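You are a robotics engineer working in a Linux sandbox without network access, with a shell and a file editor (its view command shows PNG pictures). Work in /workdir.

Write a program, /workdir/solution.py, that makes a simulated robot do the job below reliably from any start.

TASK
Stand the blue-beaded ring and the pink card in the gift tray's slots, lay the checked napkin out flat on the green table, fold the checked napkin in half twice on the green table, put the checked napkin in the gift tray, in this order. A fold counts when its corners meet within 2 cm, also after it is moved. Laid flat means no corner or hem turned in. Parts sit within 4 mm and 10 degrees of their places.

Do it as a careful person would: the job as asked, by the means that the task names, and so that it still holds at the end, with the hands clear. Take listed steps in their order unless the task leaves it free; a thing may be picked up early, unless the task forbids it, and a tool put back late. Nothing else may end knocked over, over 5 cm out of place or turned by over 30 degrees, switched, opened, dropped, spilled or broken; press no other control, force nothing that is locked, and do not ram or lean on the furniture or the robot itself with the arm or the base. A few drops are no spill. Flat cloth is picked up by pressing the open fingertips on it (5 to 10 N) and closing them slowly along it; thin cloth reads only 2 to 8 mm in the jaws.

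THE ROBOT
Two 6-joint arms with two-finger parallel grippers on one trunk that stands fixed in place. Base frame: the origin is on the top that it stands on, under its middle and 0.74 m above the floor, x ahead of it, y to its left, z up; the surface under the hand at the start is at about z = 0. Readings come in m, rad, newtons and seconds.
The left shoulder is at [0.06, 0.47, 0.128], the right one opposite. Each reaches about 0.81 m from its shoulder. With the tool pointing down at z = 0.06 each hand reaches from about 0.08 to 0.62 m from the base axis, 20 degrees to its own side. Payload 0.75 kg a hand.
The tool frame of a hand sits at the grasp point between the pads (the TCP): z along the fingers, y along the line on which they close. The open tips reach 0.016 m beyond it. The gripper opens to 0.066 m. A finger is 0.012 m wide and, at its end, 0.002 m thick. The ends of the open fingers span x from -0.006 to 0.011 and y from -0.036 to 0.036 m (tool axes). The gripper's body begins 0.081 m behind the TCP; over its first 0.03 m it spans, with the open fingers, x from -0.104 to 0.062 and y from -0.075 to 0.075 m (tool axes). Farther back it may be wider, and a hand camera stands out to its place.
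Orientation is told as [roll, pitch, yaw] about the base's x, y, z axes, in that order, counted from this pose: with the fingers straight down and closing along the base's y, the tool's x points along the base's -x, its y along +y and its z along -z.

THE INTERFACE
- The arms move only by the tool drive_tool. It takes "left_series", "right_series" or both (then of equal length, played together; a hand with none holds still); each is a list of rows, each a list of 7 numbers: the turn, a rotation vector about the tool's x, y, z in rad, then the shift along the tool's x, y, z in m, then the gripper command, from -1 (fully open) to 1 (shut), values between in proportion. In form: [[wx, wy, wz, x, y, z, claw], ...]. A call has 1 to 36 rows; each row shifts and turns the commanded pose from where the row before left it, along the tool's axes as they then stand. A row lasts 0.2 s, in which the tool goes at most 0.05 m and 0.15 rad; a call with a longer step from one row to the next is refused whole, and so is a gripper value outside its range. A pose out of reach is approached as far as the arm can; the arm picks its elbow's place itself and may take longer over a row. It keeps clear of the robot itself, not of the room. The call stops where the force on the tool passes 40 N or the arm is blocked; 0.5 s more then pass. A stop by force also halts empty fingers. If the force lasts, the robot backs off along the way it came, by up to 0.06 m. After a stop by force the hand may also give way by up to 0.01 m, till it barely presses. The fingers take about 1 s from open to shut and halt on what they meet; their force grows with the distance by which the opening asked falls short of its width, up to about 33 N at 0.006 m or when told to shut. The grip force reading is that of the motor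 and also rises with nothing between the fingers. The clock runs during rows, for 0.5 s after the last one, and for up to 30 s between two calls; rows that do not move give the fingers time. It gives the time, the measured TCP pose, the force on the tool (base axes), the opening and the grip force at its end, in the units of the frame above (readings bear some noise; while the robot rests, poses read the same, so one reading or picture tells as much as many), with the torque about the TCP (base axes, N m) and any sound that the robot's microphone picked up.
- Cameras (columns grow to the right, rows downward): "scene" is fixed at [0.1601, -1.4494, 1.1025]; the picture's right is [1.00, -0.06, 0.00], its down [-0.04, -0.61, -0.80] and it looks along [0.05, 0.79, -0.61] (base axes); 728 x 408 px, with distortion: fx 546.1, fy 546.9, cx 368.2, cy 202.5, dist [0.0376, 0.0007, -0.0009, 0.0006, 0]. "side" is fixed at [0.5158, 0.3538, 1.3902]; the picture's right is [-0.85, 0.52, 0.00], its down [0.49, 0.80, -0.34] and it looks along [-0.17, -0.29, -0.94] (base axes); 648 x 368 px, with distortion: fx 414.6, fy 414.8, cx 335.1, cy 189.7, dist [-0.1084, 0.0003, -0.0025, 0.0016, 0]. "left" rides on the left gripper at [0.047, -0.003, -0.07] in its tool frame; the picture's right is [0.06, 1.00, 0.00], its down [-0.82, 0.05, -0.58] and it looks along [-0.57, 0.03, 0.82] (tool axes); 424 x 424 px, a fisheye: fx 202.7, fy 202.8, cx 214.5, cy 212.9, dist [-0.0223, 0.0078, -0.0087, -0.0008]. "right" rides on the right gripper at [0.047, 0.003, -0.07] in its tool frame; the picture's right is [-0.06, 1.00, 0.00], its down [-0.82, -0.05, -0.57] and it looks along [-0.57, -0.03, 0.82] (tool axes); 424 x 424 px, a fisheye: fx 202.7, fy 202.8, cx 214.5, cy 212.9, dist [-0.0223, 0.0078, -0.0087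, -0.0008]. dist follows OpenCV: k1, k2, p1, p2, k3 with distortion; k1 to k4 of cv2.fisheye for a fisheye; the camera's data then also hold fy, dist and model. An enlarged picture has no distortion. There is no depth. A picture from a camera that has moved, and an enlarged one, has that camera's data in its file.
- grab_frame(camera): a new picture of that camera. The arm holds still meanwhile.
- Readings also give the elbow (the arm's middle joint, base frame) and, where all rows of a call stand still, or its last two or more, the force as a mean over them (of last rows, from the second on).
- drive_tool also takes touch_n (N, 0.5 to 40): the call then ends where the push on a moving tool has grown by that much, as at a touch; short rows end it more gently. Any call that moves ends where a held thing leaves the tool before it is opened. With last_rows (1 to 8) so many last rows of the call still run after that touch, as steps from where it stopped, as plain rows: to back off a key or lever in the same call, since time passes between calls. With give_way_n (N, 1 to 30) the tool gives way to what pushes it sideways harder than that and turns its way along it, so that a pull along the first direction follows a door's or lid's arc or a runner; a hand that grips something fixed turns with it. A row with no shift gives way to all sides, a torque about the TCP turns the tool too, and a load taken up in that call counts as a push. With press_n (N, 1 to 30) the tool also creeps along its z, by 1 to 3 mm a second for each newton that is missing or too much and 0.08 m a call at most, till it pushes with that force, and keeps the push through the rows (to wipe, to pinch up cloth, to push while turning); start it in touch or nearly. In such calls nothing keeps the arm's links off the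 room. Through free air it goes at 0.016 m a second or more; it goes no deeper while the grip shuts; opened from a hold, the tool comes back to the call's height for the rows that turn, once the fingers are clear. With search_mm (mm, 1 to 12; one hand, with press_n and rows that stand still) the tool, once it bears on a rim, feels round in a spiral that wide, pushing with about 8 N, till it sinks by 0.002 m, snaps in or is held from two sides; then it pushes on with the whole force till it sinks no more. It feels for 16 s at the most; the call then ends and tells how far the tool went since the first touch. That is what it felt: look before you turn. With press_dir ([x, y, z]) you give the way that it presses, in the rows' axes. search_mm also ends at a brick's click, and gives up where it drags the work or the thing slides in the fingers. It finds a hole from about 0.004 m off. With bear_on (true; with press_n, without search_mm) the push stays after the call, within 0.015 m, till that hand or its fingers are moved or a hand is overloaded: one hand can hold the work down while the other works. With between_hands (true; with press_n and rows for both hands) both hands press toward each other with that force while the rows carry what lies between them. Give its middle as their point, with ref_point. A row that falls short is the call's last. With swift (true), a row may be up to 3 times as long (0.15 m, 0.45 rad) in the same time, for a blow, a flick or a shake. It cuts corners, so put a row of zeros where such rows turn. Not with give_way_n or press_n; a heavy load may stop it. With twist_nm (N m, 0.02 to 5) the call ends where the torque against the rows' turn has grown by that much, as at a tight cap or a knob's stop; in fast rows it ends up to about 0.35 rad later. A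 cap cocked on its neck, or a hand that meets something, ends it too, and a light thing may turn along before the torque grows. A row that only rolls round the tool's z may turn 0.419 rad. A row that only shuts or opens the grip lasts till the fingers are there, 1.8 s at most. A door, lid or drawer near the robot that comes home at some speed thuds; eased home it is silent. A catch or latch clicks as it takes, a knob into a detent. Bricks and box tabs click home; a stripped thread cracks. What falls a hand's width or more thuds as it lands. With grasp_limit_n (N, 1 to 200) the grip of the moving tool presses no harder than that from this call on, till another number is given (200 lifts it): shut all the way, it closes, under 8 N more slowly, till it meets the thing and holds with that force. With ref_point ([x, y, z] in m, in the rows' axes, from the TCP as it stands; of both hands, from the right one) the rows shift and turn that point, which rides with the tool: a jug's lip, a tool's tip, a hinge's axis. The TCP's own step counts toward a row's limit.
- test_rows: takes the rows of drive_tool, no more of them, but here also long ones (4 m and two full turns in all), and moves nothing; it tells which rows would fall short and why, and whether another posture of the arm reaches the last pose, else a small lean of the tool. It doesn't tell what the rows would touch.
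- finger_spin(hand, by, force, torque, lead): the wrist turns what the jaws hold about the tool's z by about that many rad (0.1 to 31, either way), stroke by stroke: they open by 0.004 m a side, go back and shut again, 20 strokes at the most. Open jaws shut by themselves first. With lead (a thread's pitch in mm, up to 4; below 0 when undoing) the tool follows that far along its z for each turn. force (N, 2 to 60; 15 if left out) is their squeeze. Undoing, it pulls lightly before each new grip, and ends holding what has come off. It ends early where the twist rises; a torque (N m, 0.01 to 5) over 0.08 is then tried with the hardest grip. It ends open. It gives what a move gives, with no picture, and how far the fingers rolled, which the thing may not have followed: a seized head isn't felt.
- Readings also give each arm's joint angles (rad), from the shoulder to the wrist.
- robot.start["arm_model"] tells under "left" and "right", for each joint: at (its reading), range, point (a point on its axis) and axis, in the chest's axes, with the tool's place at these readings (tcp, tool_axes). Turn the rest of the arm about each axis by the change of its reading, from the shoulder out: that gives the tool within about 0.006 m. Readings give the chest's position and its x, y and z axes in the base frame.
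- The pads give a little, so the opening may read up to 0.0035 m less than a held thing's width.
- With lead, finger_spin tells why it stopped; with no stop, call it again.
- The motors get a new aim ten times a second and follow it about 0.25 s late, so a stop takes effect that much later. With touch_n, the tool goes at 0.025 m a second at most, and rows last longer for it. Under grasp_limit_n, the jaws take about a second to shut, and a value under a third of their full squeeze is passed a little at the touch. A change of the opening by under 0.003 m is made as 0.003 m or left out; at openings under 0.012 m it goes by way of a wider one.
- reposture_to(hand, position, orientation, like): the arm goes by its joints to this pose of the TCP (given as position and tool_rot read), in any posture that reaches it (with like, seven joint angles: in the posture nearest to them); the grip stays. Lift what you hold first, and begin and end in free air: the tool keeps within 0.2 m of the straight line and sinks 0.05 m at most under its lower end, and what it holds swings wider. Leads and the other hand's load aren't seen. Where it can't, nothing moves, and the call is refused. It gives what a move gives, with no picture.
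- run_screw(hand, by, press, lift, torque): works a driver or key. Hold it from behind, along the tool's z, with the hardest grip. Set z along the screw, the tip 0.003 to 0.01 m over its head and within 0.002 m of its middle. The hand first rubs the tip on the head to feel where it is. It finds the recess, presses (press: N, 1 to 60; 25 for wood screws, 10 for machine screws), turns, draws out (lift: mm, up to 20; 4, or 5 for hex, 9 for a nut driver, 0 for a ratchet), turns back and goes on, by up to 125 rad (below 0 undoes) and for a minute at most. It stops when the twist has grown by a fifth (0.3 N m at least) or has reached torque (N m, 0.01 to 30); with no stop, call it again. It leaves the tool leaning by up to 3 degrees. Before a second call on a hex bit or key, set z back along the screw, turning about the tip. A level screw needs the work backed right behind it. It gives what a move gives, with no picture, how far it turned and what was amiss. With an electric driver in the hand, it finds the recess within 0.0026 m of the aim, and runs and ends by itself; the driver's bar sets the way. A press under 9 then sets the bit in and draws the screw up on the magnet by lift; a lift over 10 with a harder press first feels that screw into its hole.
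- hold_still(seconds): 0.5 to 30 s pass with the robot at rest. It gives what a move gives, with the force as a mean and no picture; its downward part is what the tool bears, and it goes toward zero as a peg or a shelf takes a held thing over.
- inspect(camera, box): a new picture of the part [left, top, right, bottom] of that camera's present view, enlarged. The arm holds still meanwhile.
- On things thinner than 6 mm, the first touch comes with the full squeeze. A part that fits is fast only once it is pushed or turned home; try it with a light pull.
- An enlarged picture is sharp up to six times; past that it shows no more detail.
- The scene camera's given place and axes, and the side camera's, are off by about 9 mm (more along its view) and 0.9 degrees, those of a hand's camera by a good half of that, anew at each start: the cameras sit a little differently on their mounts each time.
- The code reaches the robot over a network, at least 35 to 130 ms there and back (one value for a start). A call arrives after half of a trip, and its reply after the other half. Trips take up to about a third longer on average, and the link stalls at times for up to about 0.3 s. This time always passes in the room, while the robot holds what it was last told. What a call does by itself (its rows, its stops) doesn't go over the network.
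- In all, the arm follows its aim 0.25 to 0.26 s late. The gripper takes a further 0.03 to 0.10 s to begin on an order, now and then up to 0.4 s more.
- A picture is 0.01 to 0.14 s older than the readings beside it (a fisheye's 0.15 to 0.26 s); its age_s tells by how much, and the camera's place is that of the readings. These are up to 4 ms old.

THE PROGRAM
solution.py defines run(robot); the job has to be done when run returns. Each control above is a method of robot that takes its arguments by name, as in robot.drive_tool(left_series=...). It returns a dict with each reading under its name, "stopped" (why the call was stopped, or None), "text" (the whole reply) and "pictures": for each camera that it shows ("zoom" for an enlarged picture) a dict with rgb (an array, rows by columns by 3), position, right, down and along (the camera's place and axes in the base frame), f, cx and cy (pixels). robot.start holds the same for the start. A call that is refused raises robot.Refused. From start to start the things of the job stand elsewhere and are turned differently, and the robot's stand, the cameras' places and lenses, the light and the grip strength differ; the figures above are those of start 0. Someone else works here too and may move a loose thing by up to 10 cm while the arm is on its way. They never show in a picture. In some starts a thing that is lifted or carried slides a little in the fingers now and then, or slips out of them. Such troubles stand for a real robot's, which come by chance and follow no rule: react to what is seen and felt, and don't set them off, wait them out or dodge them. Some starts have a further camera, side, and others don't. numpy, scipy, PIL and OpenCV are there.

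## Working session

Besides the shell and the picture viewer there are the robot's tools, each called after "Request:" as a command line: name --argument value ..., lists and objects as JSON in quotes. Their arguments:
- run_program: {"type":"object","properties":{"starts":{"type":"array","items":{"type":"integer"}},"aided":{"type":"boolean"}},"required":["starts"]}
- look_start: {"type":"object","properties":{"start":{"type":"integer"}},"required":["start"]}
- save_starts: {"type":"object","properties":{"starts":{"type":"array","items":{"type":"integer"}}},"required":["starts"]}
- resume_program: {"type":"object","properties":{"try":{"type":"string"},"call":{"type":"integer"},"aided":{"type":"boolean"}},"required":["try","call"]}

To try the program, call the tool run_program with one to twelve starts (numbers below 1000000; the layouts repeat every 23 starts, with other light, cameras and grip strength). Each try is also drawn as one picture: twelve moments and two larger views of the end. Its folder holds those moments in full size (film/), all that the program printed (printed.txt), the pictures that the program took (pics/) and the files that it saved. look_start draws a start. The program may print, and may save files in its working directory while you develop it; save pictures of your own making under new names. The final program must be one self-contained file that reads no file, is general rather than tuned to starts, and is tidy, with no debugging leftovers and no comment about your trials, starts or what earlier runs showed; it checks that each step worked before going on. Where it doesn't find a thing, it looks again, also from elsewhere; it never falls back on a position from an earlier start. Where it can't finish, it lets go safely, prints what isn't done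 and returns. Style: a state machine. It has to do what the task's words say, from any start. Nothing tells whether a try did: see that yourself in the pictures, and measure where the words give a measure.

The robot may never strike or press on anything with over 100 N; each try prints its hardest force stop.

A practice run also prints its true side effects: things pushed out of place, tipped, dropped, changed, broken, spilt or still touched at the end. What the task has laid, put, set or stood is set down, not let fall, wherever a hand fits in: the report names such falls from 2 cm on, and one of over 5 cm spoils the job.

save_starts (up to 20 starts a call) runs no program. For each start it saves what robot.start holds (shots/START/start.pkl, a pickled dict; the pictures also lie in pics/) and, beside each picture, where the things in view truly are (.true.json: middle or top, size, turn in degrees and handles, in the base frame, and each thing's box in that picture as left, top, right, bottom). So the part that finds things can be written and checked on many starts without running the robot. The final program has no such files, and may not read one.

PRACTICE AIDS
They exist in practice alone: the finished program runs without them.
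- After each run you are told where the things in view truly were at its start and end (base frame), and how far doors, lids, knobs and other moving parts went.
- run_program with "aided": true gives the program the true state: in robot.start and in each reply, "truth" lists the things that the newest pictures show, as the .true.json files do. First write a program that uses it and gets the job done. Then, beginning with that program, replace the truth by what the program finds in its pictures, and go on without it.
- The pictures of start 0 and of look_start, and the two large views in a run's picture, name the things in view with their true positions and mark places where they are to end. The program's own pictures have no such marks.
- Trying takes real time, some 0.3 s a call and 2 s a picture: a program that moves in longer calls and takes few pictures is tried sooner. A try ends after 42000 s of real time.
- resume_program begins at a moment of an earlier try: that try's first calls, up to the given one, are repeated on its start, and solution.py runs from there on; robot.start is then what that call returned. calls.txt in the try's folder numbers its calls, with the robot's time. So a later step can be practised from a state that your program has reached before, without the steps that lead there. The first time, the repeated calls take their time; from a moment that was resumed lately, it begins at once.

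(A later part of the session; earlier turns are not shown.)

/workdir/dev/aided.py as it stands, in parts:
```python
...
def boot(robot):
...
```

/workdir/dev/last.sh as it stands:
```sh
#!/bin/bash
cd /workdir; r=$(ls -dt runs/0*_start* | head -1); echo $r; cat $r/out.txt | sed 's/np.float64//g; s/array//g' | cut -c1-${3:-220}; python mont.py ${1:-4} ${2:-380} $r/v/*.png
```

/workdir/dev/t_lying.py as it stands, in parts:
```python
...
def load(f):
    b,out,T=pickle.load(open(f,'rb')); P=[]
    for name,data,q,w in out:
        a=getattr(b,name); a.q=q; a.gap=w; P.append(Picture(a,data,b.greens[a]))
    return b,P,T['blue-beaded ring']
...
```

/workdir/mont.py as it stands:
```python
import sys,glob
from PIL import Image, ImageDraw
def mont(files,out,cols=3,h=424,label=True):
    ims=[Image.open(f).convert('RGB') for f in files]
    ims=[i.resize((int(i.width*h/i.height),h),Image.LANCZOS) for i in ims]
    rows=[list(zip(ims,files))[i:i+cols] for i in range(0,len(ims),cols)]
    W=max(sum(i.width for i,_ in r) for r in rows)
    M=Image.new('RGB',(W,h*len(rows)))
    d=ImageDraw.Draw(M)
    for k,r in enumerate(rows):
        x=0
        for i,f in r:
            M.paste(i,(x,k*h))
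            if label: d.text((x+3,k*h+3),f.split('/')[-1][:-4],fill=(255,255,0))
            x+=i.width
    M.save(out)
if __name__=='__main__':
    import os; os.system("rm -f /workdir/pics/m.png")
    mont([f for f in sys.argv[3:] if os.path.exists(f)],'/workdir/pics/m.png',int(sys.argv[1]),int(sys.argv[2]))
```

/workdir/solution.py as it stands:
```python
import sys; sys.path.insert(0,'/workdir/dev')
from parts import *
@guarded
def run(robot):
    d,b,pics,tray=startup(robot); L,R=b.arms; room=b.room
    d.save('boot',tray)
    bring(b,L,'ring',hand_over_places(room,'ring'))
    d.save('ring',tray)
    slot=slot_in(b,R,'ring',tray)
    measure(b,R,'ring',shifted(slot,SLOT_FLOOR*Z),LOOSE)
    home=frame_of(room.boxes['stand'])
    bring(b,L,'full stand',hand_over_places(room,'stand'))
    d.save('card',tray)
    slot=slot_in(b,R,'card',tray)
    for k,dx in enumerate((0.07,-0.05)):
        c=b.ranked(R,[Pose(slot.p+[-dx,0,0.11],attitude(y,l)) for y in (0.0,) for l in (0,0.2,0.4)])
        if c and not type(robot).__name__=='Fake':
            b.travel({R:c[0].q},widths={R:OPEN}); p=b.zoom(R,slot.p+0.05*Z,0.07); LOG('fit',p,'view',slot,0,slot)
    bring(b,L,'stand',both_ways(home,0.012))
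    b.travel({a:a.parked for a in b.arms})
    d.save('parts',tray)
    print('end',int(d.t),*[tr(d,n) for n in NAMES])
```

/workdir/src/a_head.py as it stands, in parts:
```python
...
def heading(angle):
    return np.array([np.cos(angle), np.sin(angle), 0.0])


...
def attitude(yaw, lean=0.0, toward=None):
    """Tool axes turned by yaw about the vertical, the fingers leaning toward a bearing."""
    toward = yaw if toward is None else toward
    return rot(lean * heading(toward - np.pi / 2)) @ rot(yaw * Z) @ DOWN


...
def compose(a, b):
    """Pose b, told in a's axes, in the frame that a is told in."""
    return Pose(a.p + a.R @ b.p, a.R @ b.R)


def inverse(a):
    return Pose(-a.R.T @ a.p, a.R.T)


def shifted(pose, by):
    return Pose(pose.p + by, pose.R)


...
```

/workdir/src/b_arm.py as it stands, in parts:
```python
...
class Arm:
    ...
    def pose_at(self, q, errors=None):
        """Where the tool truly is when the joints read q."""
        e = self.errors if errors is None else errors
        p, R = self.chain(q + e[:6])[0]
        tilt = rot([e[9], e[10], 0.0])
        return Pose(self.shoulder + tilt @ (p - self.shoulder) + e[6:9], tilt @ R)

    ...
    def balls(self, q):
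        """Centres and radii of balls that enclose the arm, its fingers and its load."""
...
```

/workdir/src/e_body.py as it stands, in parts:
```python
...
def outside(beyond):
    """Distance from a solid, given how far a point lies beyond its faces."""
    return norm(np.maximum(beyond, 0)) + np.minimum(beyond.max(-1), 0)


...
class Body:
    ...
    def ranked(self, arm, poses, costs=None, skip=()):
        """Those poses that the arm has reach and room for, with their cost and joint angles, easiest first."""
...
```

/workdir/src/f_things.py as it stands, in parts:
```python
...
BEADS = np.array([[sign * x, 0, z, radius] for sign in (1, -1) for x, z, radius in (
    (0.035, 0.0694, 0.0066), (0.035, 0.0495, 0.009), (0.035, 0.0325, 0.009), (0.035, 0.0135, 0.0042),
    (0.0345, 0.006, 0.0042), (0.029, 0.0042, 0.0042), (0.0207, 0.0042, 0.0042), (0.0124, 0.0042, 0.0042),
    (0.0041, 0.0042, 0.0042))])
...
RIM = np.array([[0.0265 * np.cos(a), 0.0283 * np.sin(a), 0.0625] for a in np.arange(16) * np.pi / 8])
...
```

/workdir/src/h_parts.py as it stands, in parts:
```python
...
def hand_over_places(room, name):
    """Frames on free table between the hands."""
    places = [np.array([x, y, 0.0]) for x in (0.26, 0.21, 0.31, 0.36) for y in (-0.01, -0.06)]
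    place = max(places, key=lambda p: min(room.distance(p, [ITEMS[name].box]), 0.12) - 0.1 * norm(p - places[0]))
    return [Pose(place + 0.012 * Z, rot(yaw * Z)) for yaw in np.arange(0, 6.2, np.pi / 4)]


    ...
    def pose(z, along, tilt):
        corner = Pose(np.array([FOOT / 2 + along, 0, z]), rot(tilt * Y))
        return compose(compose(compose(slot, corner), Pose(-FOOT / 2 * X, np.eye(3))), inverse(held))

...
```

```bash
cd /workdir && cat runs/009_start6/solution.py; for s in 1 2 3 4 5 6 8 9 10 11 14 16; do echo "== $s"; grep -v "^\[\|CHECK\|press\|taut\|no lay\|no desc" runs/009_start$s/out.txt | sed 's/np.float64//g; s/array//g; s/\[\[.*\]\]//' | cut -c1-110 | tr '\n' ';' | cut -c1-900; echo; done
```

```text
import sys; sys.path.insert(0,'/workdir/dev')
from aided import *
import g_cloth
@guarded
def run(robot):
    d,b,pics,tray=boot(robot); L,R=b.arms
    def log(tag,arms):
        for a in arms: keep(d,tag,b.look(a))
        if tag=='taut': film(d,tag,cams=('scene',),at=[0.38,0,0.22])
    g_cloth.LOG=log
    d.save('calib',(pics,tray)); shots(d,b,tray)
    centre=at_height(d.truth['checked napkin']['centre'],0)
    for it in range(6):
        tv=logged(d,b,f'it{it}',overview(b,centre))
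        centre=tv.cloth.mean(0); corners=tv.corners()
        print('area',round(tv.area,4),[(c.p[:2].round(3).tolist(),int(np.degrees(c.angle)),round(float(c.true),1)) for c in corners])
        d.save(f'it{it}',(tv.area,centre))
        if d.truth['checked napkin']['lies_open']>0.97 or it==5: break
        plan=None
        for cost,pair in corner_pairs(tv)[:4] if it else []:
            if cost>0.3: break
            plan=plan_spread(b,pair,centre); print('pair',round(cost,2),[c.p[:2].round(3).tolist() for c in pair],plan is not None)
            if plan: break
        if plan: poses=plan.poses
        else: poses,paths=plan_trail(b,sorted(corners,key=lambda c:-norm(c.p-centre)-0.1*c.true),centre)
        if pinch(b,poses):
            try:
                if plan: print(' span',round(plan.run(),3))
                else: b.follow(paths,step=0.033,free=False)
                print(' carried',[a.gap for a in poses]); nap(d,'held')
            except Trouble as e:
                print('stopped',e); b.grip(dict.fromkeys(poses,OPEN)); continue
            centre=spread_place(b) if plan else np.array([0.40,0.08,0])
        let_go(b,list(poses))
== 1
it0 t 54.3 call 35 real 166  0.21 0.068;area 0.0299 [([0.436, 0.264], 126, 0.0), ([0.586, 0.33], 118, 0.0), ([0.59, 0.439], 105, 0.2), ([0.377, 0.409]; shut [0.0059]; carried [0.002];held t 77.4 call 44 real 361  0.29 0.054;it1 t 85.3 call 51 real 444  0.12 0.302;area 0.0454 [([0.624, 0.143], 78, 0.0), ([0.652, 0.248], 93, 0.8), ([0.526, 0.357], 83, 0.6), ([0.495, 0.321],;pair -0.14  False; shut [0.0];it2 t 104.5 call 65 real 572  0.26 0.05;area 0.0327 [([0.509, 0.131], 135, 0.0), ([0.617, 0.305], 142, 0.0), ([0.474, 0.31], 78, 0.8), ([0.424, 0.299]; shut [0.0017]; carried [0.0013];held t 129.7 call 74 real 731  0.39 0.034;it3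 t 138.1 call 82 real 776  0.39 0.034;area 0.0471 [([0.42, -0.011], 141, 0.0), ([0.457, 0.026], 139, 0.0), ([0.469, 0.285], 111, 0.0), ([0.417, 0.29; shut [0.0063]; carried [0.0023];held t 162.8 call 91 real 963  0.28 0.041;it4 t 170.2 call 98 real 1005  0.3 0.039;a

== 2
it0 t 57.2 call 35 real 171  0.22 0.073;area 0.0321 [([0.293, 0.24], 117, 0.0), ([0.369, 0.183], 145, 0.0), ([0.453, 0.183], 133, 0.0), ([0.524, 0.246; shut [0.0077]; carried [0.0031];held t 82.4 call 45 real 399  0.3 0.035;it1 t 90.7 call 52 real 448  0.3 0.036;area 0.0361 [([0.238, -0.035], 86, 0.7), ([0.478, 0.049], 136, 0.0), ([0.337, 0.144], 91, 0.9)];pair -0.68  True; shut [0.0061, 0.0052];   !! 62 ['stopped in row 4 (left hand): the held thing left the tool; the commanded pose is now the measured ;stopped stopped in row 4 (left hand): the held thing left the tool; the commanded pose is now the measured one;it2 t 109.2 call 68 real 584  0.3 0.034;area 0.0374 [];Traceback (most recent call last):;  File "/workdir/dev/aided.py", line 52, in run;    try: go(robot);         ~~^^^^^^^;  File "solution.py", line 25, in run;    else: poses,paths=plan_trail(b,sorted(corners,key=lambda c:-n

== 3
it0 t 65.5 call 41 real 187  0.2 0.079;area 0.028 [([0.318, 0.259], 120, 0.0), ([0.374, 0.227], 140, 0.0), ([0.48, 0.227], 136, 0.0), ([0.448, 0.443]; shut [0.0017]; carried [0.0014];held t 88.5 call 50 real 348  0.35 0.042;it1 t 96.5 call 57 real 391  0.35 0.041;area 0.0429 [([0.245, -0.08], 62, 0.6), ([0.567, 0.22], 53, 0.8), ([0.405, 0.206], 133, 0.0), ([0.278, 0.071],;pair -0.57  True; shut [0.0025, 0.002]; span 0.403; carried [0.0022, 0.002];held t 126.9 call 75 real 610  0.52 0.033;it2 t 138.5 call 85 real 681  0.5 0.027;area 0.0599 [([0.587, -0.219], 113, 0.0), ([0.577, -0.186], 144, 0.0), ([0.57, 0.164], 37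, 0.8), ([0.326, -0.0;pair -0.78  True; shut [0.0045, 0.0034]; span 0.399; carried [0.0022, 0.0017];held t 172.9 call 103 real 945  0.47 0.03;it3 t 181.9 call 113 real 1013  0.49 0.026;area 0.0597 [([0.342, 0.032], 138, 0.0)]; shut [0.0017]; carried [0.0017];held t 205.6 call 1

== 4
it0 t 48.7 call 32 real 151  0.22 0.071;area 0.0291 [([0.314, 0.169], 111, 0.1), ([0.385, 0.124], 97, 0.5), ([0.532, 0.185], 114, 0.0), ([0.497, 0.246; shut [0.0014]; carried [0.0014];held t 73.9 call 41 real 302  0.39 0.044;it1 t 85.1 call 51 real 371  0.4 0.043;area 0.0509 [([0.356, -0.079], 139, 0.0), ([0.478, 0.049], 142, 0.0), ([0.512, 0.096], 135, 0.0), ([0.459, 0.2; shut [0.0063]; carried [0.0017];held t 108.1 call 60 real 514  0.46 0.033;it2 t 115.9 call 67 real 557  0.47 0.033;area 0.0596 [([0.273, -0.061], 131, 0.0), ([0.535, 0.048], 137, 0.0)]; shut [0.0034];   !! 75 ['stopped in row 4 (right hand): the held thing left the tool; the commanded pose is now the measured;stopped stopped in row 4 (right hand): the held thing left the tool; the commanded pose is now the measured on;it3 t 131.8 call 80 real 637  0.48 0.034;area 0.0601 [([0.258, -0.051], 106, 0.1), ([0.314, -0.092], 1

== 5
Traceback (most recent call last):;  File "/workdir/dev/aided.py", line 52, in run;    try: go(robot);         ~~^^^^^^^;  File "solution.py", line 11, in run;    d.save('calib',(pics,tray)); shots(d,b,tray);                                 ~~~~~^^^^^^^^^^;  File "/workdir/dev/aided.py", line 68, in shots;    b.travel({L:cl[0].q,R:cr[0].q});    ~~~~~~~~^^^^^^^^^^^^^^^^^^^^^^^;  File "/workdir/src/e_body.py", line 175, in travel;    raise Trouble("no free way for the arms");a_head.Trouble: no free way for the arms;

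== 6
it0 t 54.6 call 35 real 163  0.19 0.068;area 0.0261 [([0.318, 0.241], 104, 0.0), ([0.473, 0.197], 131, 0.0), ([0.438, 0.417], 41, 0.8), ([0.297, 0.3],; shut [0.0039]; carried [0.0026];held t 79.3 call 44 real 342  0.37 0.036;it1 t 88.7 call 52 real 408  0.39 0.034;area 0.0478 [([0.268, -0.113], 36, 0.8), ([0.491, 0.123], 117, 0.0), ([0.36, 0.273], 119, 0.0)];pair -0.31  True; shut [0.0024, 0.0019]; span 0.311; carried [0.0026, 0.0017];held t 115.6 call 68 real 608  0.76 0.039;it2 t 125.1 call 77 real 661  0.79 0.014;area 0.0956 [([0.553, -0.173], 90, 0.9), ([0.547, 0.173], 93, 0.7), ([0.276, 0.18], 82, 1.0)];pair -1.52  True; shut [0.0024, 0.0027];   !! 88 ['stopped in row 4 (right hand): the held thing left the tool; the commanded pose is now the measured;stopped stopped in row 4 (right hand): the held thing left the tool; the commanded pose is now the measured on;it3 t 145.9 call 94 re

== 8
it0 t 51.8 call 35 real 156  0.23 0.066;area 0.0298 [([0.252, 0.282], 112, 0.0), ([0.33, 0.206], 140, 0.0), ([0.415, 0.21], 124, 0.0), ([0.476, 0.394]; shut [0.0];it1 t 70.2 call 49 real 236  0.23 0.063;area 0.0302 [([0.252, 0.283], 114, 0.0), ([0.334, 0.21], 146, 0.0), ([0.418, 0.216], 129, 0.0), ([0.453, 0.283; shut [0.0088];   !! 57 ['stopped in row 27 (left hand): the held thing left the tool; the commanded pose is now the measured;stopped stopped in row 27 (left hand): the held thing left the tool; the commanded pose is now the measured on;it2 t 94.2 call 62 real 370  0.19 0.088;area 0.0272 [([0.371, 0.246], 143, 0.0), ([0.41, 0.211], 118, 0.0), ([0.459, 0.196], 112, 0.1), ([0.519, 0.21]; shut [0.0018]; carried [0.0018];held t 116.6 call 71 real 506  0.34 0.034;it3 t 125.1 call 78 real 554  0.36 0.033;area 0.0436 [([0.215, -0.132], 59, 0.7), ([0.437, 0.136], 124, 0.0)];pair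 -0.39  T

== 9
it0 t 53.3 call 35 real 149  0.23 0.074;area 0.0291 [([0.356, 0.325], 132, 0.0), ([0.389, 0.279], 139, 0.0), ([0.43, 0.23], 54, 0.8), ([0.488, 0.225],; shut [0.0029]; carried [0.0017];held t 77.3 call 44 real 306  0.43 0.038;it1 t 85.3 call 51 real 354  0.44 0.038;area 0.0526 [([0.265, -0.079], 55, 0.8), ([0.493, 0.286], 85, 1.0)];pair -0.9  True; shut [0.007, 0.0067];stopped no way through ;   !! 68 ["right hand out of reach, approached as far as the arm can: row 1 (row 1: the arm can't take that po;Traceback (most recent call last):;  File "solution.py", line 28, in run;    if plan: print(' span',round(plan.run(),3));                                 ~~~~~~~~^^;  File "/workdir/src/g_cloth.py", line 167, in run;    self.body.follow(abreast(self.body, self.down, span - 0.002, self.yaws), step=0.03, free=False);    ~~~~~~~~~~~~~~~~^^^^^^^^^^^^^^^^^^^^^^^^^^^^^^^^^^^^^^^^^^^^^^^^^^^^^^^^^^

== 10
it0 t 55.3 call 35 real 162  0.21 0.075;area 0.0297 [([0.343, 0.338], 84, 0.0), ([0.502, 0.509], 61, 0.6), ([0.361, 0.439], 124, 0.0), ([0.329, 0.392]; shut [0.0049]; carried [0.0018];held t 81.3 call 44 real 343  0.42 0.036;it1 t 91.0 call 52 real 409  0.42 0.035;area 0.0516 [([0.508, 0.267], 82, 1.0), ([0.349, 0.183], 140, 0.0)]; shut [0.0];it2 t 115.6 call 66 real 527  0.44 0.045;area 0.0535 [([0.274, -0.087], 49, 0.8), ([0.513, 0.067], 138, 0.0), ([0.365, 0.216], 114, 0.0)];pair -0.46  True; shut [0.0053, 0.0035];   !! 77 ['stopped in row 4 (left hand): the held thing left the tool; the commanded pose is now the measured ;stopped stopped in row 4 (left hand): the held thing left the tool; the commanded pose is now the measured one;it3 t 134.9 call 83 real 633  0.46 0.035;area 0.0562 [([0.272, -0.085], 71, 0.1), ([0.512, 0.067], 120, 0.0), ([0.518, 0.272], 85, 1.0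), ([0.357, 0.241; no

== 11
Traceback (most recent call last):;  File "/workdir/dev/aided.py", line 52, in run;    try: go(robot);         ~~^^^^^^^;  File "solution.py", line 11, in run;    d.save('calib',(pics,tray)); shots(d,b,tray);                                 ~~~~~^^^^^^^^^^;  File "/workdir/dev/aided.py", line 68, in shots;    b.travel({L:cl[0].q,R:cr[0].q});    ~~~~~~~~^^^^^^^^^^^^^^^^^^^^^^^;  File "/workdir/src/e_body.py", line 175, in travel;    raise Trouble("no free way for the arms");a_head.Trouble: no free way for the arms;

== 14
it0 t 55.5 call 35 real 159  0.21 0.081;area 0.0318 [([0.386, 0.193], 117, 0.0), ([0.494, 0.209], 129, 0.0), ([0.515, 0.229], 135, 0.0), ([0.517, 0.36; shut [0.0034]; carried [0.0015];held t 79.5 call 44 real 341  0.35 0.033;it1 t 87.8 call 51 real 395  0.35 0.032;area 0.0428 [([0.555, 0.149], 142, 0.0), ([0.525, 0.253], 70, 0.3), ([0.343, 0.159], 136, 0.0), ([0.272, -0.07;pair -0.06  True; shut [0.0037, 0.0019];   !! 68 ['stopped in row 13 (left hand): the held thing left the tool; the commanded pose is now the measured;stopped stopped in row 13 (left hand): the held thing left the tool; the commanded pose is now the measured on;it2 t 118.6 call 74 real 619  0.22 0.078;area 0.0412 [([0.071, -0.517], 124, 0.0), ([0.256, -0.117], 125, 0.0), ([0.183, -0.084], 74, 0.5), ([0.154, -0; shut [0.0043]; carried [0.0037];held t 142.5 call 83 real 784  0.31 0.035;it3 t 151.0 call 90 real 824  0.31 

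== 16
it0 t 69.8 call 41 real 213  0.24 0.066;area 0.0299 [([0.4, 0.273], 118, 0.0), ([0.471, 0.468], 97, 0.1), ([0.374, 0.443], 115, 0.0), ([0.288, 0.357],; shut [0.0062]; carried [0.0019];held t 94.0 call 50 real 390  0.39 0.041;it1 t 103.0 call 57 real 450  0.39 0.034;area 0.0478 [([0.525, 0.049], 123, 0.0), ([0.309, -0.007], 149, 0.0), ([0.293, -0.057], 137, 0.0)]; shut [0.0034];   !! 65 ['stopped in row 3 (right hand): the held thing left the tool; the commanded pose is now the measured;stopped stopped in row 3 (right hand): the held thing left the tool; the commanded pose is now the measured on;it2 t 120.9 call 70 real 559  0.4 0.033;area 0.048 [([0.317, -0.115], 56, 0.8), ([0.524, 0.049], 131, 0.0), ([0.541, 0.204], 79, 0.9), ([0.345, 0.192];pair -0.88  True;   !! 77 ['stopped in row 1 (right hand): the held thing left the tool; the commanded pose is now the measured;Traceback (most rec
```

```bash
cd /workdir && cat runs/026_start11/out.txt | cut -c1-190; cat runs/026_start11/printed.txt | tail -20 | cut -c1-300; cat dev/two.py
```

```text
[-0.0038  0.7373  0.63    0.089   0.6187] [ 0.3266 -0.3318 -0.0006] 0.19375776852869486
 found [ 14. 228.   0.] [0. 0. 5.] ring [ 14 226  38] y5 t0
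 found [170. 300.   0.] [  0.   0. 100.] full stand [166 298  13] y-79 t0
 found [ 92. 226.   0.] [ 0.  0. 85.] block [ 77 227  15] y-97 t0
CHECKPOINT boot call 36 t 70.0 real 222
 38 fit l ring [-3.1  0.5  0.7] [ 0.  -0.  -0.4] q0.90 m0.08 | ring [ 14 226  38] y5 t0
 40 fit l ring [-0.2 -0.5 -0.1] [ 0.  -0.  -0.1] q0.90 m0.14 | ring [ 14 226  38] y5 t0
 41 at [-0.2  0.2 -0.1] [ 0.3  0.1 -0. ]
 42 gripped 0.056 lean 4
 43 fit l ring [0.3 0.3 0.1] [ 0.5 -0.5  0. ] q0.86 m0.15 | ring [ 14 226  38] y5 t0
 45 fit l ring [-1.2 -0.2 -0.5] [-0.1  1.  -0. ] q0.82 m0.17 | ring [263 -14  51] y90 t0
 48 down [259.2 -11.7   0.2] [ 0.  -0.3 90.1]
CHECKPOINT ring call 50 t 98.3 real 299
 52 fit r ring [-3.6 -1.4 -0.2] [-0.   0.   0.4] q0.98 m0.11 | ring [263 -13  38] y91 t0
 54 fit r ring [-0.2  0.  -0.3] [-0.  0. -0.] q0.94 m0.08 | ring [263 -13  38] y91 t0
 55 at [ 0.5  0.  -0.1] [ 0.  -0.2  0.2]
 56 gripped 0.0557 lean 4
 57 fit r ring [-0.4 -1.1 -0.2] [ 0.4 -0.   0. ] q0.93 m0.08 | ring [265 -13  38] y91 t0
 59 fit r ring [0.4 0.9 0.2] [ 0.2 -0.3  0.2] q0.92 m0.09 | ring [ 452 -238   84] y90 t0
 60 fit r slot [-0.2  1.2  0.4] [0.  0.  0.1] q0.79 m0.04 | ring [ 452 -238   84] y90 t0
 62 hover [34.7 -0.8 33.3] [ 0.1  6.8 -0.1] [1. 1. 3.] | ring [ 453 -268   77] y90 t7
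 64 dip [34.  -0.4 20.4] [ 0.1  6.8 -0.2] [0. 2. 2.] | ring [ 452 -269   64] y90 t7
 66 slid [39.  -0.3 19.2] [ 0.   7.2 -0.4] [-7. -7. -2.] | ring [ 452 -264   63] y90 t8
 68 right [40.7 -0.3 17.7] [0.1 0.2 0.1] [ 8.  5. -1.] | ring [ 453 -267   57] y90 t1
 70 low [39.8  0.1 12.8] [-0.1 -0.   0.2] [1. 2. 3.] | ring [ 452 -268   52] y90 t1
 72 home [39.8  0.5 12.2] [ 0.1 -0.   0.2] [-2.  0.  4.] | ring [ 452 -268   51] y90 t0
 75 fit r ring [ 0.3 -0.3  0.7] [0.1 0.2 0.4] q0.93 m0.07 | ring [ 453 -269   51] y90 t0
 77 fit l full stand [0.7 6.1 0.7] [-0.   0.   1.2] q1.00 m0.09 | full stand [166 298  13] y-79 t0
 79 fit l full stand [-0.7 -0.6 -0.1] [-0.   0.   0.1] q1.00 m0.13 | full stand [166 298  13] y-79 t0
 80 at [ 0.6 -1.   0.1] [ 0.1 -0.2 -0.2]
 81 gripped 0.0302 lean 8
 82 fit l full stand [ 0.2 -0.7 -0.6] [-0.   0.   0.4] q0.85 m0.15 | full stand [167 298  13] y-78 t0
 84 fit l full stand [ 10.5   1.3 -15.9] [ 0.3  0.5 -0.3] q0.89 m0.08 | full stand [273  -3  13] y-135 t0
 86 down [267.7  -1.8   0.2] [-0.  -0.1 44.6]
CHECKPOINT card call 88 t 147.3 real 464
 90 fit r card [-2.2 -2.9 -0.2] [ 0.  -0.   0.2] q0.98 m0.11 | card [273  -4  38] y-135 t3
 92 fit r card [-0.1 -0.1 -0.2] [-0. -0.  0.] q0.98 m0.10 | card [273  -4  38] y-135 t3
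 93 at [-0.3 -1.   0.9] [-0.1  0.   0.5]
 94 gripped 0.0003 lean 4
 95 fit r card [-0.6 -1.  -1.3] [ 0.  -0.  -0.4] q1.00 m0.06 | card [272  -4  38] y-136 t0
 97 fit r slot [1.7 0.8 1.5] [ 0.  -0.   0.4] q0.86 m0.10 | card [ 452 -420   74] y90 t0
 99 hover [35.2 -0.1 33.8] [0.2 6.5 0.4] [ 2. -1.  3.] | card [ 453 -388   68] y91 t6
 101 dip [33.5  0.9 21. ] [-0.   6.9  0.2] [-2. -2.  5.] | card [ 454 -387   55] y90 t7
 103 slid [38.1  0.5 20.6] [-0.2  7.2  0.2] [ 2.  3. -1.] | card [ 454 -391   55] y91 t7
 105 right [39.4  0.1 19.2] [-0.2  0.1 -0.1] [-5. -0.  0.] | card [ 453 -389   49] y90 t0
 107 low [38.8  0.5 13.7] [-0.2 -0.  -0.1] [1. 0. 2.] | card [ 454 -388   43] y90 t0
 109 home [38.7  0.3 13.5] [-0.2 -0.  -0.1] [-1. -2.  7.] | card [ 454 -388   43] y90 t0
 113 fit r view [0. 0. 0.] [0. 0. 0.] q0.00 m0.10 | card [ 452 -388   43] y90 t4
 115 fit r view [0. 0. 0.] [0. 0. 0.] q0.00 m0.10 | card [ 452 -388   43] y90 t4
 117 fit l stand [2.8 2.9 0.4] [ 0.  0. -0.] q1.00 m0.09 | stand [272  -4  13] y-136 t0
 119 fit l stand [ 0.2  0.3 -0. ] [0.  0.  0.1] q1.00 m0.15 | stand [272  -4  13] y-136 t0
 120 at [ 1.5  1.7 -2.3] [-0.   0.1 -0.3]
 121 gripped 0.0302 lean 4
 122 fit l stand [ 0.1 -1.4 -0.1] [0.  0.  0.3] q1.00 m0.18 | stand [273  -5  13] y-135 t0
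 124 fit l stand [-0.1 -0.1 -0.2] [0.2 0.4 0.1] q1.00 m0.09 | stand [172 300  22] y-80 t0
 128 down [168.6 299.8   0.4] [ -0.4   0.2 100.2]
CHECKPOINT parts call 131 t 207.7 real 656
end 207 ring [ 453 -269   51] y90 t0 card [ 452 -388   43] y90 t4 stand [171 298  13] y-80 t0 block [ 77 227  15] y-97 t0 full stand [171 298  13] y-80 t0
from aided import *
def layers(d,b,arm,tag):
    p=b.look(arm); C=np.array(d.truth['checked napkin']['own_corners'])*1e3
    print('  %-6s gap %.4f z %.4f f %4.1f T %s %s len %d | L %s %s len %d'%(tag,arm.gap,arm.pose.p[2],arm.force[2],C[0].astype(int),C[3].astype(int),C[0,1]-C[3,1],C[1].astype(int),C[2].astype(int),C[1,1]-C[2,1]))
    return p
def down(b,arm,pose,bite,force):
    b.travel(b.alone(arm,arm.solve(hovering(arm,pose,0.06))),widths={arm:bite})
    b.move({arm:shifted(pose,0.01*Z)},step=0.025,rest=1)
    b.move({arm:pose},step=0.008,rest=1,free=False)
    b.bear_down([arm],force)
def lift(d,b,arm,hs=(0.004,0.014,0.06)):
    arm.push=np.zeros(3)
    for h in hs:
        try: b.move({arm:shifted(arm.aim,h*Z)},step=0.004 if h<0.02 else 0.015,free=False)
        except Stopped: print('LOST')
        p=layers(d,b,arm,'up')
    keep(d,'up',p)
def four(d,b,arm,tag,save=True):
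    p=b.look(arm); C=np.array(d.truth['checked napkin']['own_corners'])*1e3
    print('  %-6s gap %.4f tip %s'%(tag,arm.gap,(arm.pose.p*1e3).astype(int)),*C.round().astype(int),'worst %d'%norm(C[:,None]-C).max(),'top',d.truth['checked napkin'].get('top_z'))
    if save: keep(d,tag,p)
```

```bash
cd /workdir && cat > dev/t_lie_grasp.py <<'EOF'
import sys; sys.path[:0]=['/workdir/src','/workdir/dev']
from h_parts import *
np.set_printoptions(precision=3,suppress=True,linewidth=200)
parts=np.r_[BEADS,np.c_[RIM*[0.9,0.9,1]-[0,0,0.0005],[0.003]*16],[[0,0,0.062,0.003]],[[x,0,0.061,0.005] for x in(0.035,-0.035)]]
def fgap(pose,w,balls):
    l=(balls[:,:3]-pose.p)@pose.R; x,y,z=l[:,0],np.abs(l[:,1])-w/2,l[:,2]
    d=np.stack([z,-y,(y-0.0026+0.416*z)/1.083,(x-0.005+0.206*z)/1.021,(-x-0.0046+0.365*z)/1.065],-1)
    return outside(d)-balls[:,3]
def tips(pose,w):
    return pose.p+np.array([[x,s*(w/2+0.0026),0] for x in(-0.005,0.005) for s in(1,-1)])@pose.R.T
t=np.radians(67); ly=Pose(np.array([0,0,0.0]),rot(t*X)); ly=shifted(ly,(0.0042-(ly.R@[0,0,0.0042])[2])*Z)
print(compose(ly,Pose(np.array([0,-0.0283,0.0625]),np.eye(3))).p)
res=[]
for fam,c,wd,op in(('white',[0.035,0,0.0495],0.018,0.028),('mid',[0.035,0,0.041],0.018,0.028),('blue',[0.035,0,0.0325],0.018,0.028),('disc',[0,0,0.0625],0.056,0.066)):
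  for psi,th,depth,flip in itertools.product(range(0,91,10),range(25,61,5),(0.005,0.009),(0,np.pi)):
    az=np.radians(90-psi)+np.pi   # bearing toward which the fingers point
    R=attitude(az+flip,np.radians(th)*(1 if flip==0 else -1)); p=Pose(np.array(c)+depth*R[:,2],R)
    go=fgap(p,op,parts).min(); gc=fgap(p,wd+0.001,parts[np.arange(len(parts))>=(18 if fam!='disc' else 99)] if fam!='disc' else BEADS).min()
    w=compose(ly,p); tab=tips(w,op)[:,2].min(); lam=np.degrees(np.arccos(-w.R[2,2]))
    res.append((fam,psi,th,depth,flip>0,go,gc,tab,lam,min(go,gc,tab-0.001)))
for lim in(35,40,45,50,55):
    r=sorted([x for x in res if max(x[2],x[8])<=lim+0.5],key=lambda x:-x[-1])[:4]
    print(lim); [print('  ',x[:5],np.array(x[5:8])*1e3,round(x[8])) for x in r]
EOF
python dev/t_lie_grasp.py; cat dev/t_lying.py; ls runs/027_start0/v runs/029_start8/v
```

```text
[ 0.    -0.069  0.001]
35
   ('white', 0, 35, 0.005, False) [-5.629 -6.465 15.01 ] 32
   ('white', 0, 35, 0.009, False) [-6.436 -6.465 11.618] 32
   ('white', 20, 35, 0.005, True) [-5.12  -6.739 10.171] 35
   ('white', 20, 35, 0.005, False) [-5.12  -6.739 10.171] 35
40
   ('blue', 30, 40, 0.005, True) [-0.639 -0.639  1.761] 36
   ('blue', 30, 40, 0.009, True) [-1.446 -1.446 -1.486] 36
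   ('blue', 30, 35, 0.005, True) [-3.203 -3.203  1.586] 39
   ('blue', 30, 35, 0.009, True) [-4.01  -4.01  -1.523] 39
45
   ('blue', 30, 45, 0.005, True) [1.862 1.862 1.981] 33
   ('mid', 40, 45, 0.005, True) [0.855 2.656 3.771] 39
   ('mid', 40, 45, 0.009, True) [0.048 1.008 0.671] 39
   ('blue', 40, 45, 0.005, False) [1.466 1.826 0.45 ] 39
50
   ('mid', 40, 50, 0.005, True) [2.468 4.137 4.03 ] 38
   ('mid', 50, 50, 0.005, False) [3.685 4.622 2.946] 45
   ('mid', 50, 50, 0.005, True) [5.    6.514 2.946] 45
   ('white', 50, 50, 0.005, True) [1.727 1.727 6.268] 45
55
   ('white', 60, 55, 0.005, True) [4.297 4.297 5.381] 53
   ('white', 60, 50, 0.005, True) [3.835 3.835 5.631] 53
   ('white', 60, 55, 0.005, False) [3.331 3.331 5.381] 53
   ('mid', 40, 55, 0.005, True) [4.024 5.64  4.326] 37
from parts import *
import f_things as F
def load(f):
    b,out,T=pickle.load(open(f,'rb')); P=[]
    for name,data,q,w in out:
        a=getattr(b,name); a.q=q; a.gap=w; P.append(Picture(a,data,b.greens[a]))
    return b,P,T['blue-beaded ring']
def over(p,f):
    im=fitpic(p); v=p.view()
    for u in v.project(f.p+np.r_[BEADS[:,:3],RIM]@f.R.T): cv2.circle(im,tuple(np.round(u).astype(int).tolist()),2,(255,0,255),-1)
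    return im
def desc(f): return 'c %s yaw %.1f tilt %.1f roll %.1f'%(((f.p+0.038*f.R[:,2])*1e3).round(1),np.degrees(bearing(f.R[:,0])),np.degrees(np.arccos(f.R[2,2])),np.degrees(np.arcsin(f.R[2,0])))
if __name__=='__main__':
  k=0
  for f in('027_start0','029_start8'):
    b,P,t=load(f'/workdir/runs/{f}/lying.pkl'); print(t['centre'],t['yaw'],t['tilt'])
    for sel in([0,4],[1,5],[2,6]):
        t0=time.time(); fr,s=fallen_ring([P[i] for i in sel],np.array(t['centre'])+[0.02,-0.02,0]); print(sel,desc(fr),round(s,2),round(time.time()-t0,1))
    for p in P[1::2]:
        g,q=refine(p,fr,bead_edges,(0.005,0.005,0.005,0.15,0.15,0.15)); print('  ',desc(g),round(q,2),np.median(abs(refine.last[1]))*1e3)
        cv2.imwrite(f'/tmp/o{k}.png',over(p,g)[...,::-1]); k+=1
runs/027_start0/v:
066_z_right.png
069_z_right.png
072_z_right.png
075_z_right.png

runs/029_start8/v:
033_z_left.png
036_z_left.png
039_z_left.png
042_z_left.png
```

```bash
cd /workdir && cat > dev/t_lie2.py <<'EOF'
import sys,pickle; sys.path[:0]=['/workdir/src','/workdir/dev']
from h_parts import *
np.set_printoptions(precision=3,suppress=True,linewidth=200)
n,start,T,b,tray=pickle.load(open('runs/026_start11/boot.pkl','rb')); b.room.shoulders=[a.shoulder for a in b.arms]
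for k in ('ring','block','stand','napkin'): b.room.boxes.pop(k)
t=np.radians(67); ly=Pose(np.array([0,0,0.0]),rot(t*X)); ly=shifted(ly,(0.0042-(ly.R@[0,0,0.0042])[2])*Z)
G=[]
for (psi,th),side,flip in itertools.product(((40,45),(40,50),(50,50),(30,52),(40,57),(60,55)),(1,-1),(0,np.pi)):
    az=np.pi/2-side*np.radians(psi)+np.pi
    R=attitude(az+flip,np.radians(th)*(1 if flip==0 else -1)); G.append(Pose(np.array([side*0.035,0,0.041])+0.005*R[:,2],R))
for a in b.arms: a.width=0.028
# which leans are feasible where
for a in (b.right,):
  for r in (0.3,0.4,0.5,0.6):
    row=[]
    for tw in range(0,181,30):
        ok=[l for l in range(0,80,5) if any(b.ranked(a,[Pose(a.shoulder*[1,1,0]+r*heading(0.9)+0.04*Z,attitude(0.9+np.radians(tw)+y,np.radians(l),0.9+np.radians(tw)))],skip=['tray']) for y in(0,np.pi))]
        row.append('%d:%s'%(tw,(min(ok),max(ok)) if ok else None))
    print(r,*row)
for p in([0.26,-0.01,0],[0.2,0.15,0],[0.3,0.1,0],[0.1,0.25,0],[0.36,-0.12,0],[0.33,-0.33,0.005]):
    s=''
    for yaw in np.arange(0,6.28,0.26):
        f=compose(Pose(np.array(p),rot(yaw*Z)),ly)
        k=[sum(bool(b.ranked(a,[compose(f,g)],skip=['tray'])) for g in G) for a in b.arms]
        s+=' %d/%d'%tuple(k)
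    print(p,s)
for a in b.arms:
  print([len(b.ranked(a,[compose(f,g) for f in hand_over_places(b.room,'ring')])) for g in G])
EOF
python dev/t_lie2.py
```

```text
0.3 0:(0, 30) 30:(0, 65) 60:(0, 65) 90:(0, 65) 120:(0, 65) 150:(0, 65) 180:(0, 55)
0.4 0:(0, 30) 30:(0, 65) 60:(0, 65) 90:(0, 65) 120:(0, 65) 150:(0, 55) 180:(0, 45)
0.5 0:(0, 35) 30:(0, 65) 60:(0, 65) 90:(0, 65) 120:(0, 45) 150:(0, 25) 180:(0, 20)
0.6 0:(5, 40) 30:(5, 65) 60:(10, 65) 90:None 120:None 150:None 180:None
[0.26, -0.01, 0]  4/23 0/20 0/12 6/11 11/12 9/9 9/9 9/9 12/11 8/11 9/2 20/1 23/10 22/9 20/6 19/5 16/9 11/12 8/10 12/12 12/18 5/19 5/20 5/22 6/23
[0.2, 0.15, 0]  12/8 22/9 24/12 24/8 24/12 24/12 22/11 23/8 24/0 22/0 15/0 22/0 24/0 24/0 24/0 23/0 15/0 7/0 15/8 18/4 24/10 22/11 17/8 19/9 12/9
[0.3, 0.1, 0]  14/16 16/11 23/8 18/10 15/12 13/11 12/11 13/4 15/0 19/0 15/0 16/0 23/0 24/0 24/3 24/11 24/11 21/11 14/10 17/8 17/11 11/13 13/21 12/23 13/17
[0.1, 0.25, 0]  24/0 24/0 20/0 22/7 24/10 22/12 18/5 12/0 12/0 12/0 12/0 12/0 5/0 1/0 8/0 12/0 12/0 12/0 10/0 8/0 20/2 22/12 24/12 24/8 24/0
[0.36, -0.12, 0]  0/21 0/14 0/17 0/12 0/9 0/10 4/11 12/11 12/12 12/15 8/16 12/12 10/11 9/11 15/10 9/11 11/15 12/17 8/14 12/22 12/24 10/24 0/24 0/24 0/22
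[0.33, -0.33, 0.005]  0/14 0/23 0/23 0/23 0/24 0/24 0/24 0/24 0/24 0/24 0/24 0/24 0/24 0/23 0/24 0/21 0/14 0/16 0/23 0/20 0/24 0/20 0/23 0/16 0/14
[4, 4, 4, 4, 4, 3, 4, 3, 5, 4, 5, 4, 4, 3, 4, 3, 3, 3, 3, 3, 4, 3, 3, 3]
[5, 5, 5, 5, 5, 4, 5, 4, 5, 4, 5, 5, 5, 4, 5, 4, 3, 3, 4, 3, 3, 3, 4, 3]
```

```bash
cd /workdir && python - <<'EOF'
import sys,pickle; sys.path[:0]=['/workdir/src','/workdir/dev']
from parts import *
ims=[]
for s in (11,2,5,13,14,7):
    b,store=pickle.load(open(f'runs/026_start{s}/fits.pkl','rb'))
    v=[x for x in store if x[1]=='view']
    for x in v[:1]:
        ims.append(cv2.resize(x[3]['rgb'],(400,400))); t=x[7]['pink card']; print(s,t['centre'],t['size'],t['yaw'],t['tilt'])
cv2.imwrite('pics/m.png',np.vstack([np.hstack(ims[:3]),np.hstack(ims[3:6])])[...,::-1])
EOF
python mont.py 4 300 runs/027_start0/v/*.png runs/029_start8/v/*.png >/dev/null; cp pics/m.png pics/m2.png; python - <<'EOF'
import sys,pickle; sys.path[:0]=['/workdir/src','/workdir/dev']
from parts import *
ims=[]
for s in (11,2,5,13,14,7):
    b,store=pickle.load(open(f'/workdir/runs/026_start{s}/fits.pkl','rb'))
    v=[x for x in store if x[1]=='view']
    for x in v[:1]: ims.append(cv2.resize(x[3]['rgb'],(400,400)))
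cv2.imwrite('/workdir/pics/m.png',np.vstack([np.hstack(ims[:3]),np.hstack(ims[3:6])])[...,::-1])
EOF
```

```text
11 [0.452, -0.388, 0.043] [0.078, 0.001, 0.06] 90.0 4
2 [0.451, -0.392, 0.043] [0.078, 0.001, 0.06] 89.0 0
5 [0.454, -0.387, 0.043] [0.078, 0.001, 0.06] -89.0 0
13 [0.455, -0.387, 0.043] [0.078, 0.001, 0.06] -90.0 0
14 [0.452, -0.391, 0.043] [0.078, 0.001, 0.06] -90.0 0
7 [0.452, -0.391, 0.043] [0.078, 0.001, 0.06] -90.0 0
```

View /workdir/pics/m.png

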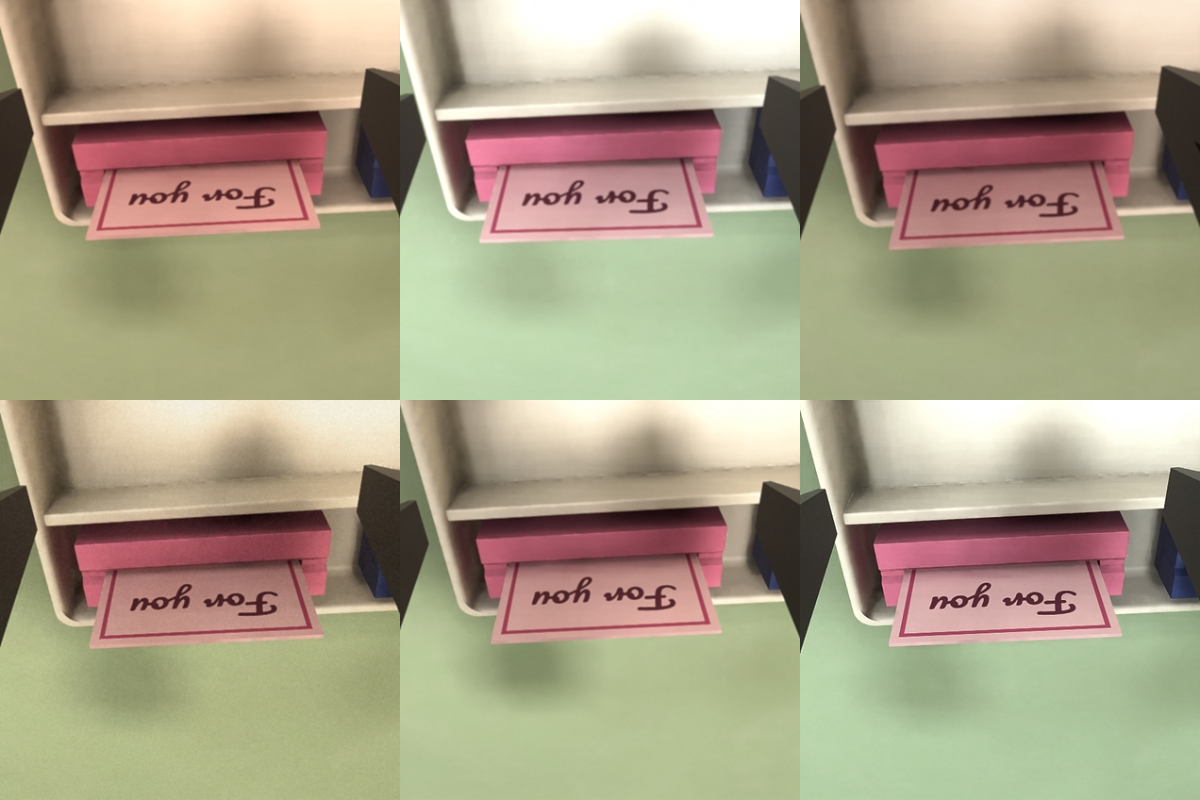

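```bash
cd /workdir && python - <<'EOF'
import sys,pickle; sys.path[:0]=['/workdir/src','/workdir/dev']
from parts import *
for s in (11,2,5,13,14,7,3,19,20):
    b,store=pickle.load(open(f'runs/026_start{s}/fits.pkl','rb'))
    o=''
    for n,name,an,data,q,w,f,T in store:
        if name=='ring' and w<0.06:
            a=getattr(b,an); h=compose(inverse(a.pose_at(q)),f); c=h.p+0.0625*h.R[:,2]
            o+=' |%s roll%5.1f y%5.1f foot%5.1f p%5.1f t%d'%(an[0],np.degrees(h.R[1,2]),c[1]*1e3,h.p[1]*1e3,np.degrees(f.R[2,0]),T['blue-beaded ring']['tilt'])
    print(s,o)
EOF
grep -A12 "fit r slot" runs/026_start7/out.txt | head -9 | cut -c1-140; tail -4 runs/026_start19/out.txt | cut -c1-200
```

```text
11  |l roll  0.2 y -0.0 foot -0.2 p  0.5 t0 |l roll  0.1 y  0.2 foot  0.0 p -1.0 t0 |r roll -0.7 y  0.1 foot  0.9 p  0.0 t0 |r roll -0.9 y  0.1 foot  1.1 p  0.2 t0
2  |l roll -0.1 y  0.3 foot  0.4 p -0.3 t0 |l roll -0.6 y  0.1 foot  0.7 p  1.6 t0 |r roll  0.2 y  0.2 foot  0.0 p -0.0 t1 |r roll  1.0 y  0.2 foot -0.9 p  1.3 t1
5  |l roll  0.1 y  0.2 foot  0.1 p -0.5 t1 |l roll  1.2 y  0.0 foot -1.3 p -0.1 t0 |r roll -0.9 y  0.3 foot  1.3 p  1.0 t0 |r roll  0.4 y  0.1 foot -0.3 p -1.4 t2
13  |l roll  1.5 y  0.2 foot -1.4 p -0.3 t1 |l roll  1.8 y  0.2 foot -1.8 p -0.7 t0 |r roll  0.4 y  0.2 foot -0.3 p  0.2 t1 |r roll -0.2 y  0.1 foot  0.4 p  0.8 t0
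14  |l roll  0.5 y  0.1 foot -0.5 p  2.1 t0 |l roll -0.7 y  0.2 foot  0.9 p -1.2 t2 |r roll  0.6 y  0.1 foot -0.6 p -1.0 t1 |r roll  0.6 y -0.0 foot -0.7 p  0.5 t2
7  |l roll -0.1 y  0.2 foot  0.3 p  0.6 t0 |l roll  0.6 y  0.2 foot -0.4 p -0.2 t1 |r roll -1.3 y  0.2 foot  1.6 p -1.8 t1 |r roll -1.9 y  0.1 foot  2.1 p  0.6 t2
3  |l roll -0.7 y  0.3 foot  1.1 p -1.2 t1 |l roll -0.5 y  0.2 foot  0.7 p  0.8 t2 |r roll  1.1 y  0.0 foot -1.2 p  0.1 t0 |r roll  0.1 y  0.1 foot  0.0 p  1.3 t1
19  |l roll  0.5 y  0.2 foot -0.4 p -0.1 t0 |l roll  0.4 y  0.2 foot -0.3 p  0.3 t1 |r roll  1.3 y  0.2 foot -1.3 p  0.4 t1 |r roll  1.3 y  0.2 foot -1.2 p -0.1 t0
20  |l roll  0.8 y  0.1 foot -0.7 p  0.8 t0 |l roll  0.7 y  0.2 foot -0.5 p -0.3 t0 |r roll  1.2 y -0.2 foot -1.5 p  1.0 t2 |r roll  1.2 y -0.2 foot -1.5 p  0.1 t1
 51 fit r slot [-0.5  0.3  0.2] [ 0.   0.  -0.1] q0.57 m0.04 | ring [ 452 -242   83] y90 t2
 53 hover [35.1  1.8 34.7] [-0.2  7.   0.2] [1. 0. 3.] | ring [ 454 -271   79] y90 t5
 55 dip [32.   1.4 25. ] [ 0.2  7.3 -0. ] [ 1.  2. 11.] | ring [ 454 -270   69] y89 t3
 57 slid [38.9  0.  21.1] [-0.   7.1  0.1] [ 8.  4. -0.] | ring [ 453 -277   65] y90 t3
 59 right [41.1 -0.1 20.7] [ 0.1  0.3 -0. ] [-7. -4. -1.] | ring [ 452 -274   60] y89 t4
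 61 low [38.3  0.2 18.4] [ 0.4 -0.2  0.3] [-3. -1.  6.] | ring [ 452 -272   58] y90 t8
 63 home [37.3  0.5 17.8] [0.6 0.  0. ] [2. 3. 9.] | ring [ 452 -271   57] y89 t9
 66 fit r ring [ 8.6 -0.3  8. ] [ -0.6 -10.1  -0.4] q0.88 m0.13 | ring [ 453 -271   56] y89 t11
 68 fit l full stand [-1.6 -3.4  3.8] [ 0.   0.  -0.2] q1.00 m0.12 | full stand [231 407  13] y-85 t0
 91 at [-0.6 -0.  -0.4] [-0.   0.1 -0. ]
 92 gripped 0.0003 lean 5
 93 fit r card [-0.1  0.2 -0.9] [ 0.  -0.  -0.2] q1.00 m0.06 | card [257  -5  38] y-89 t0
FAIL Trouble('no free way to carry it') plan_carry:162<carry:173<slot_in:248<run:14
```

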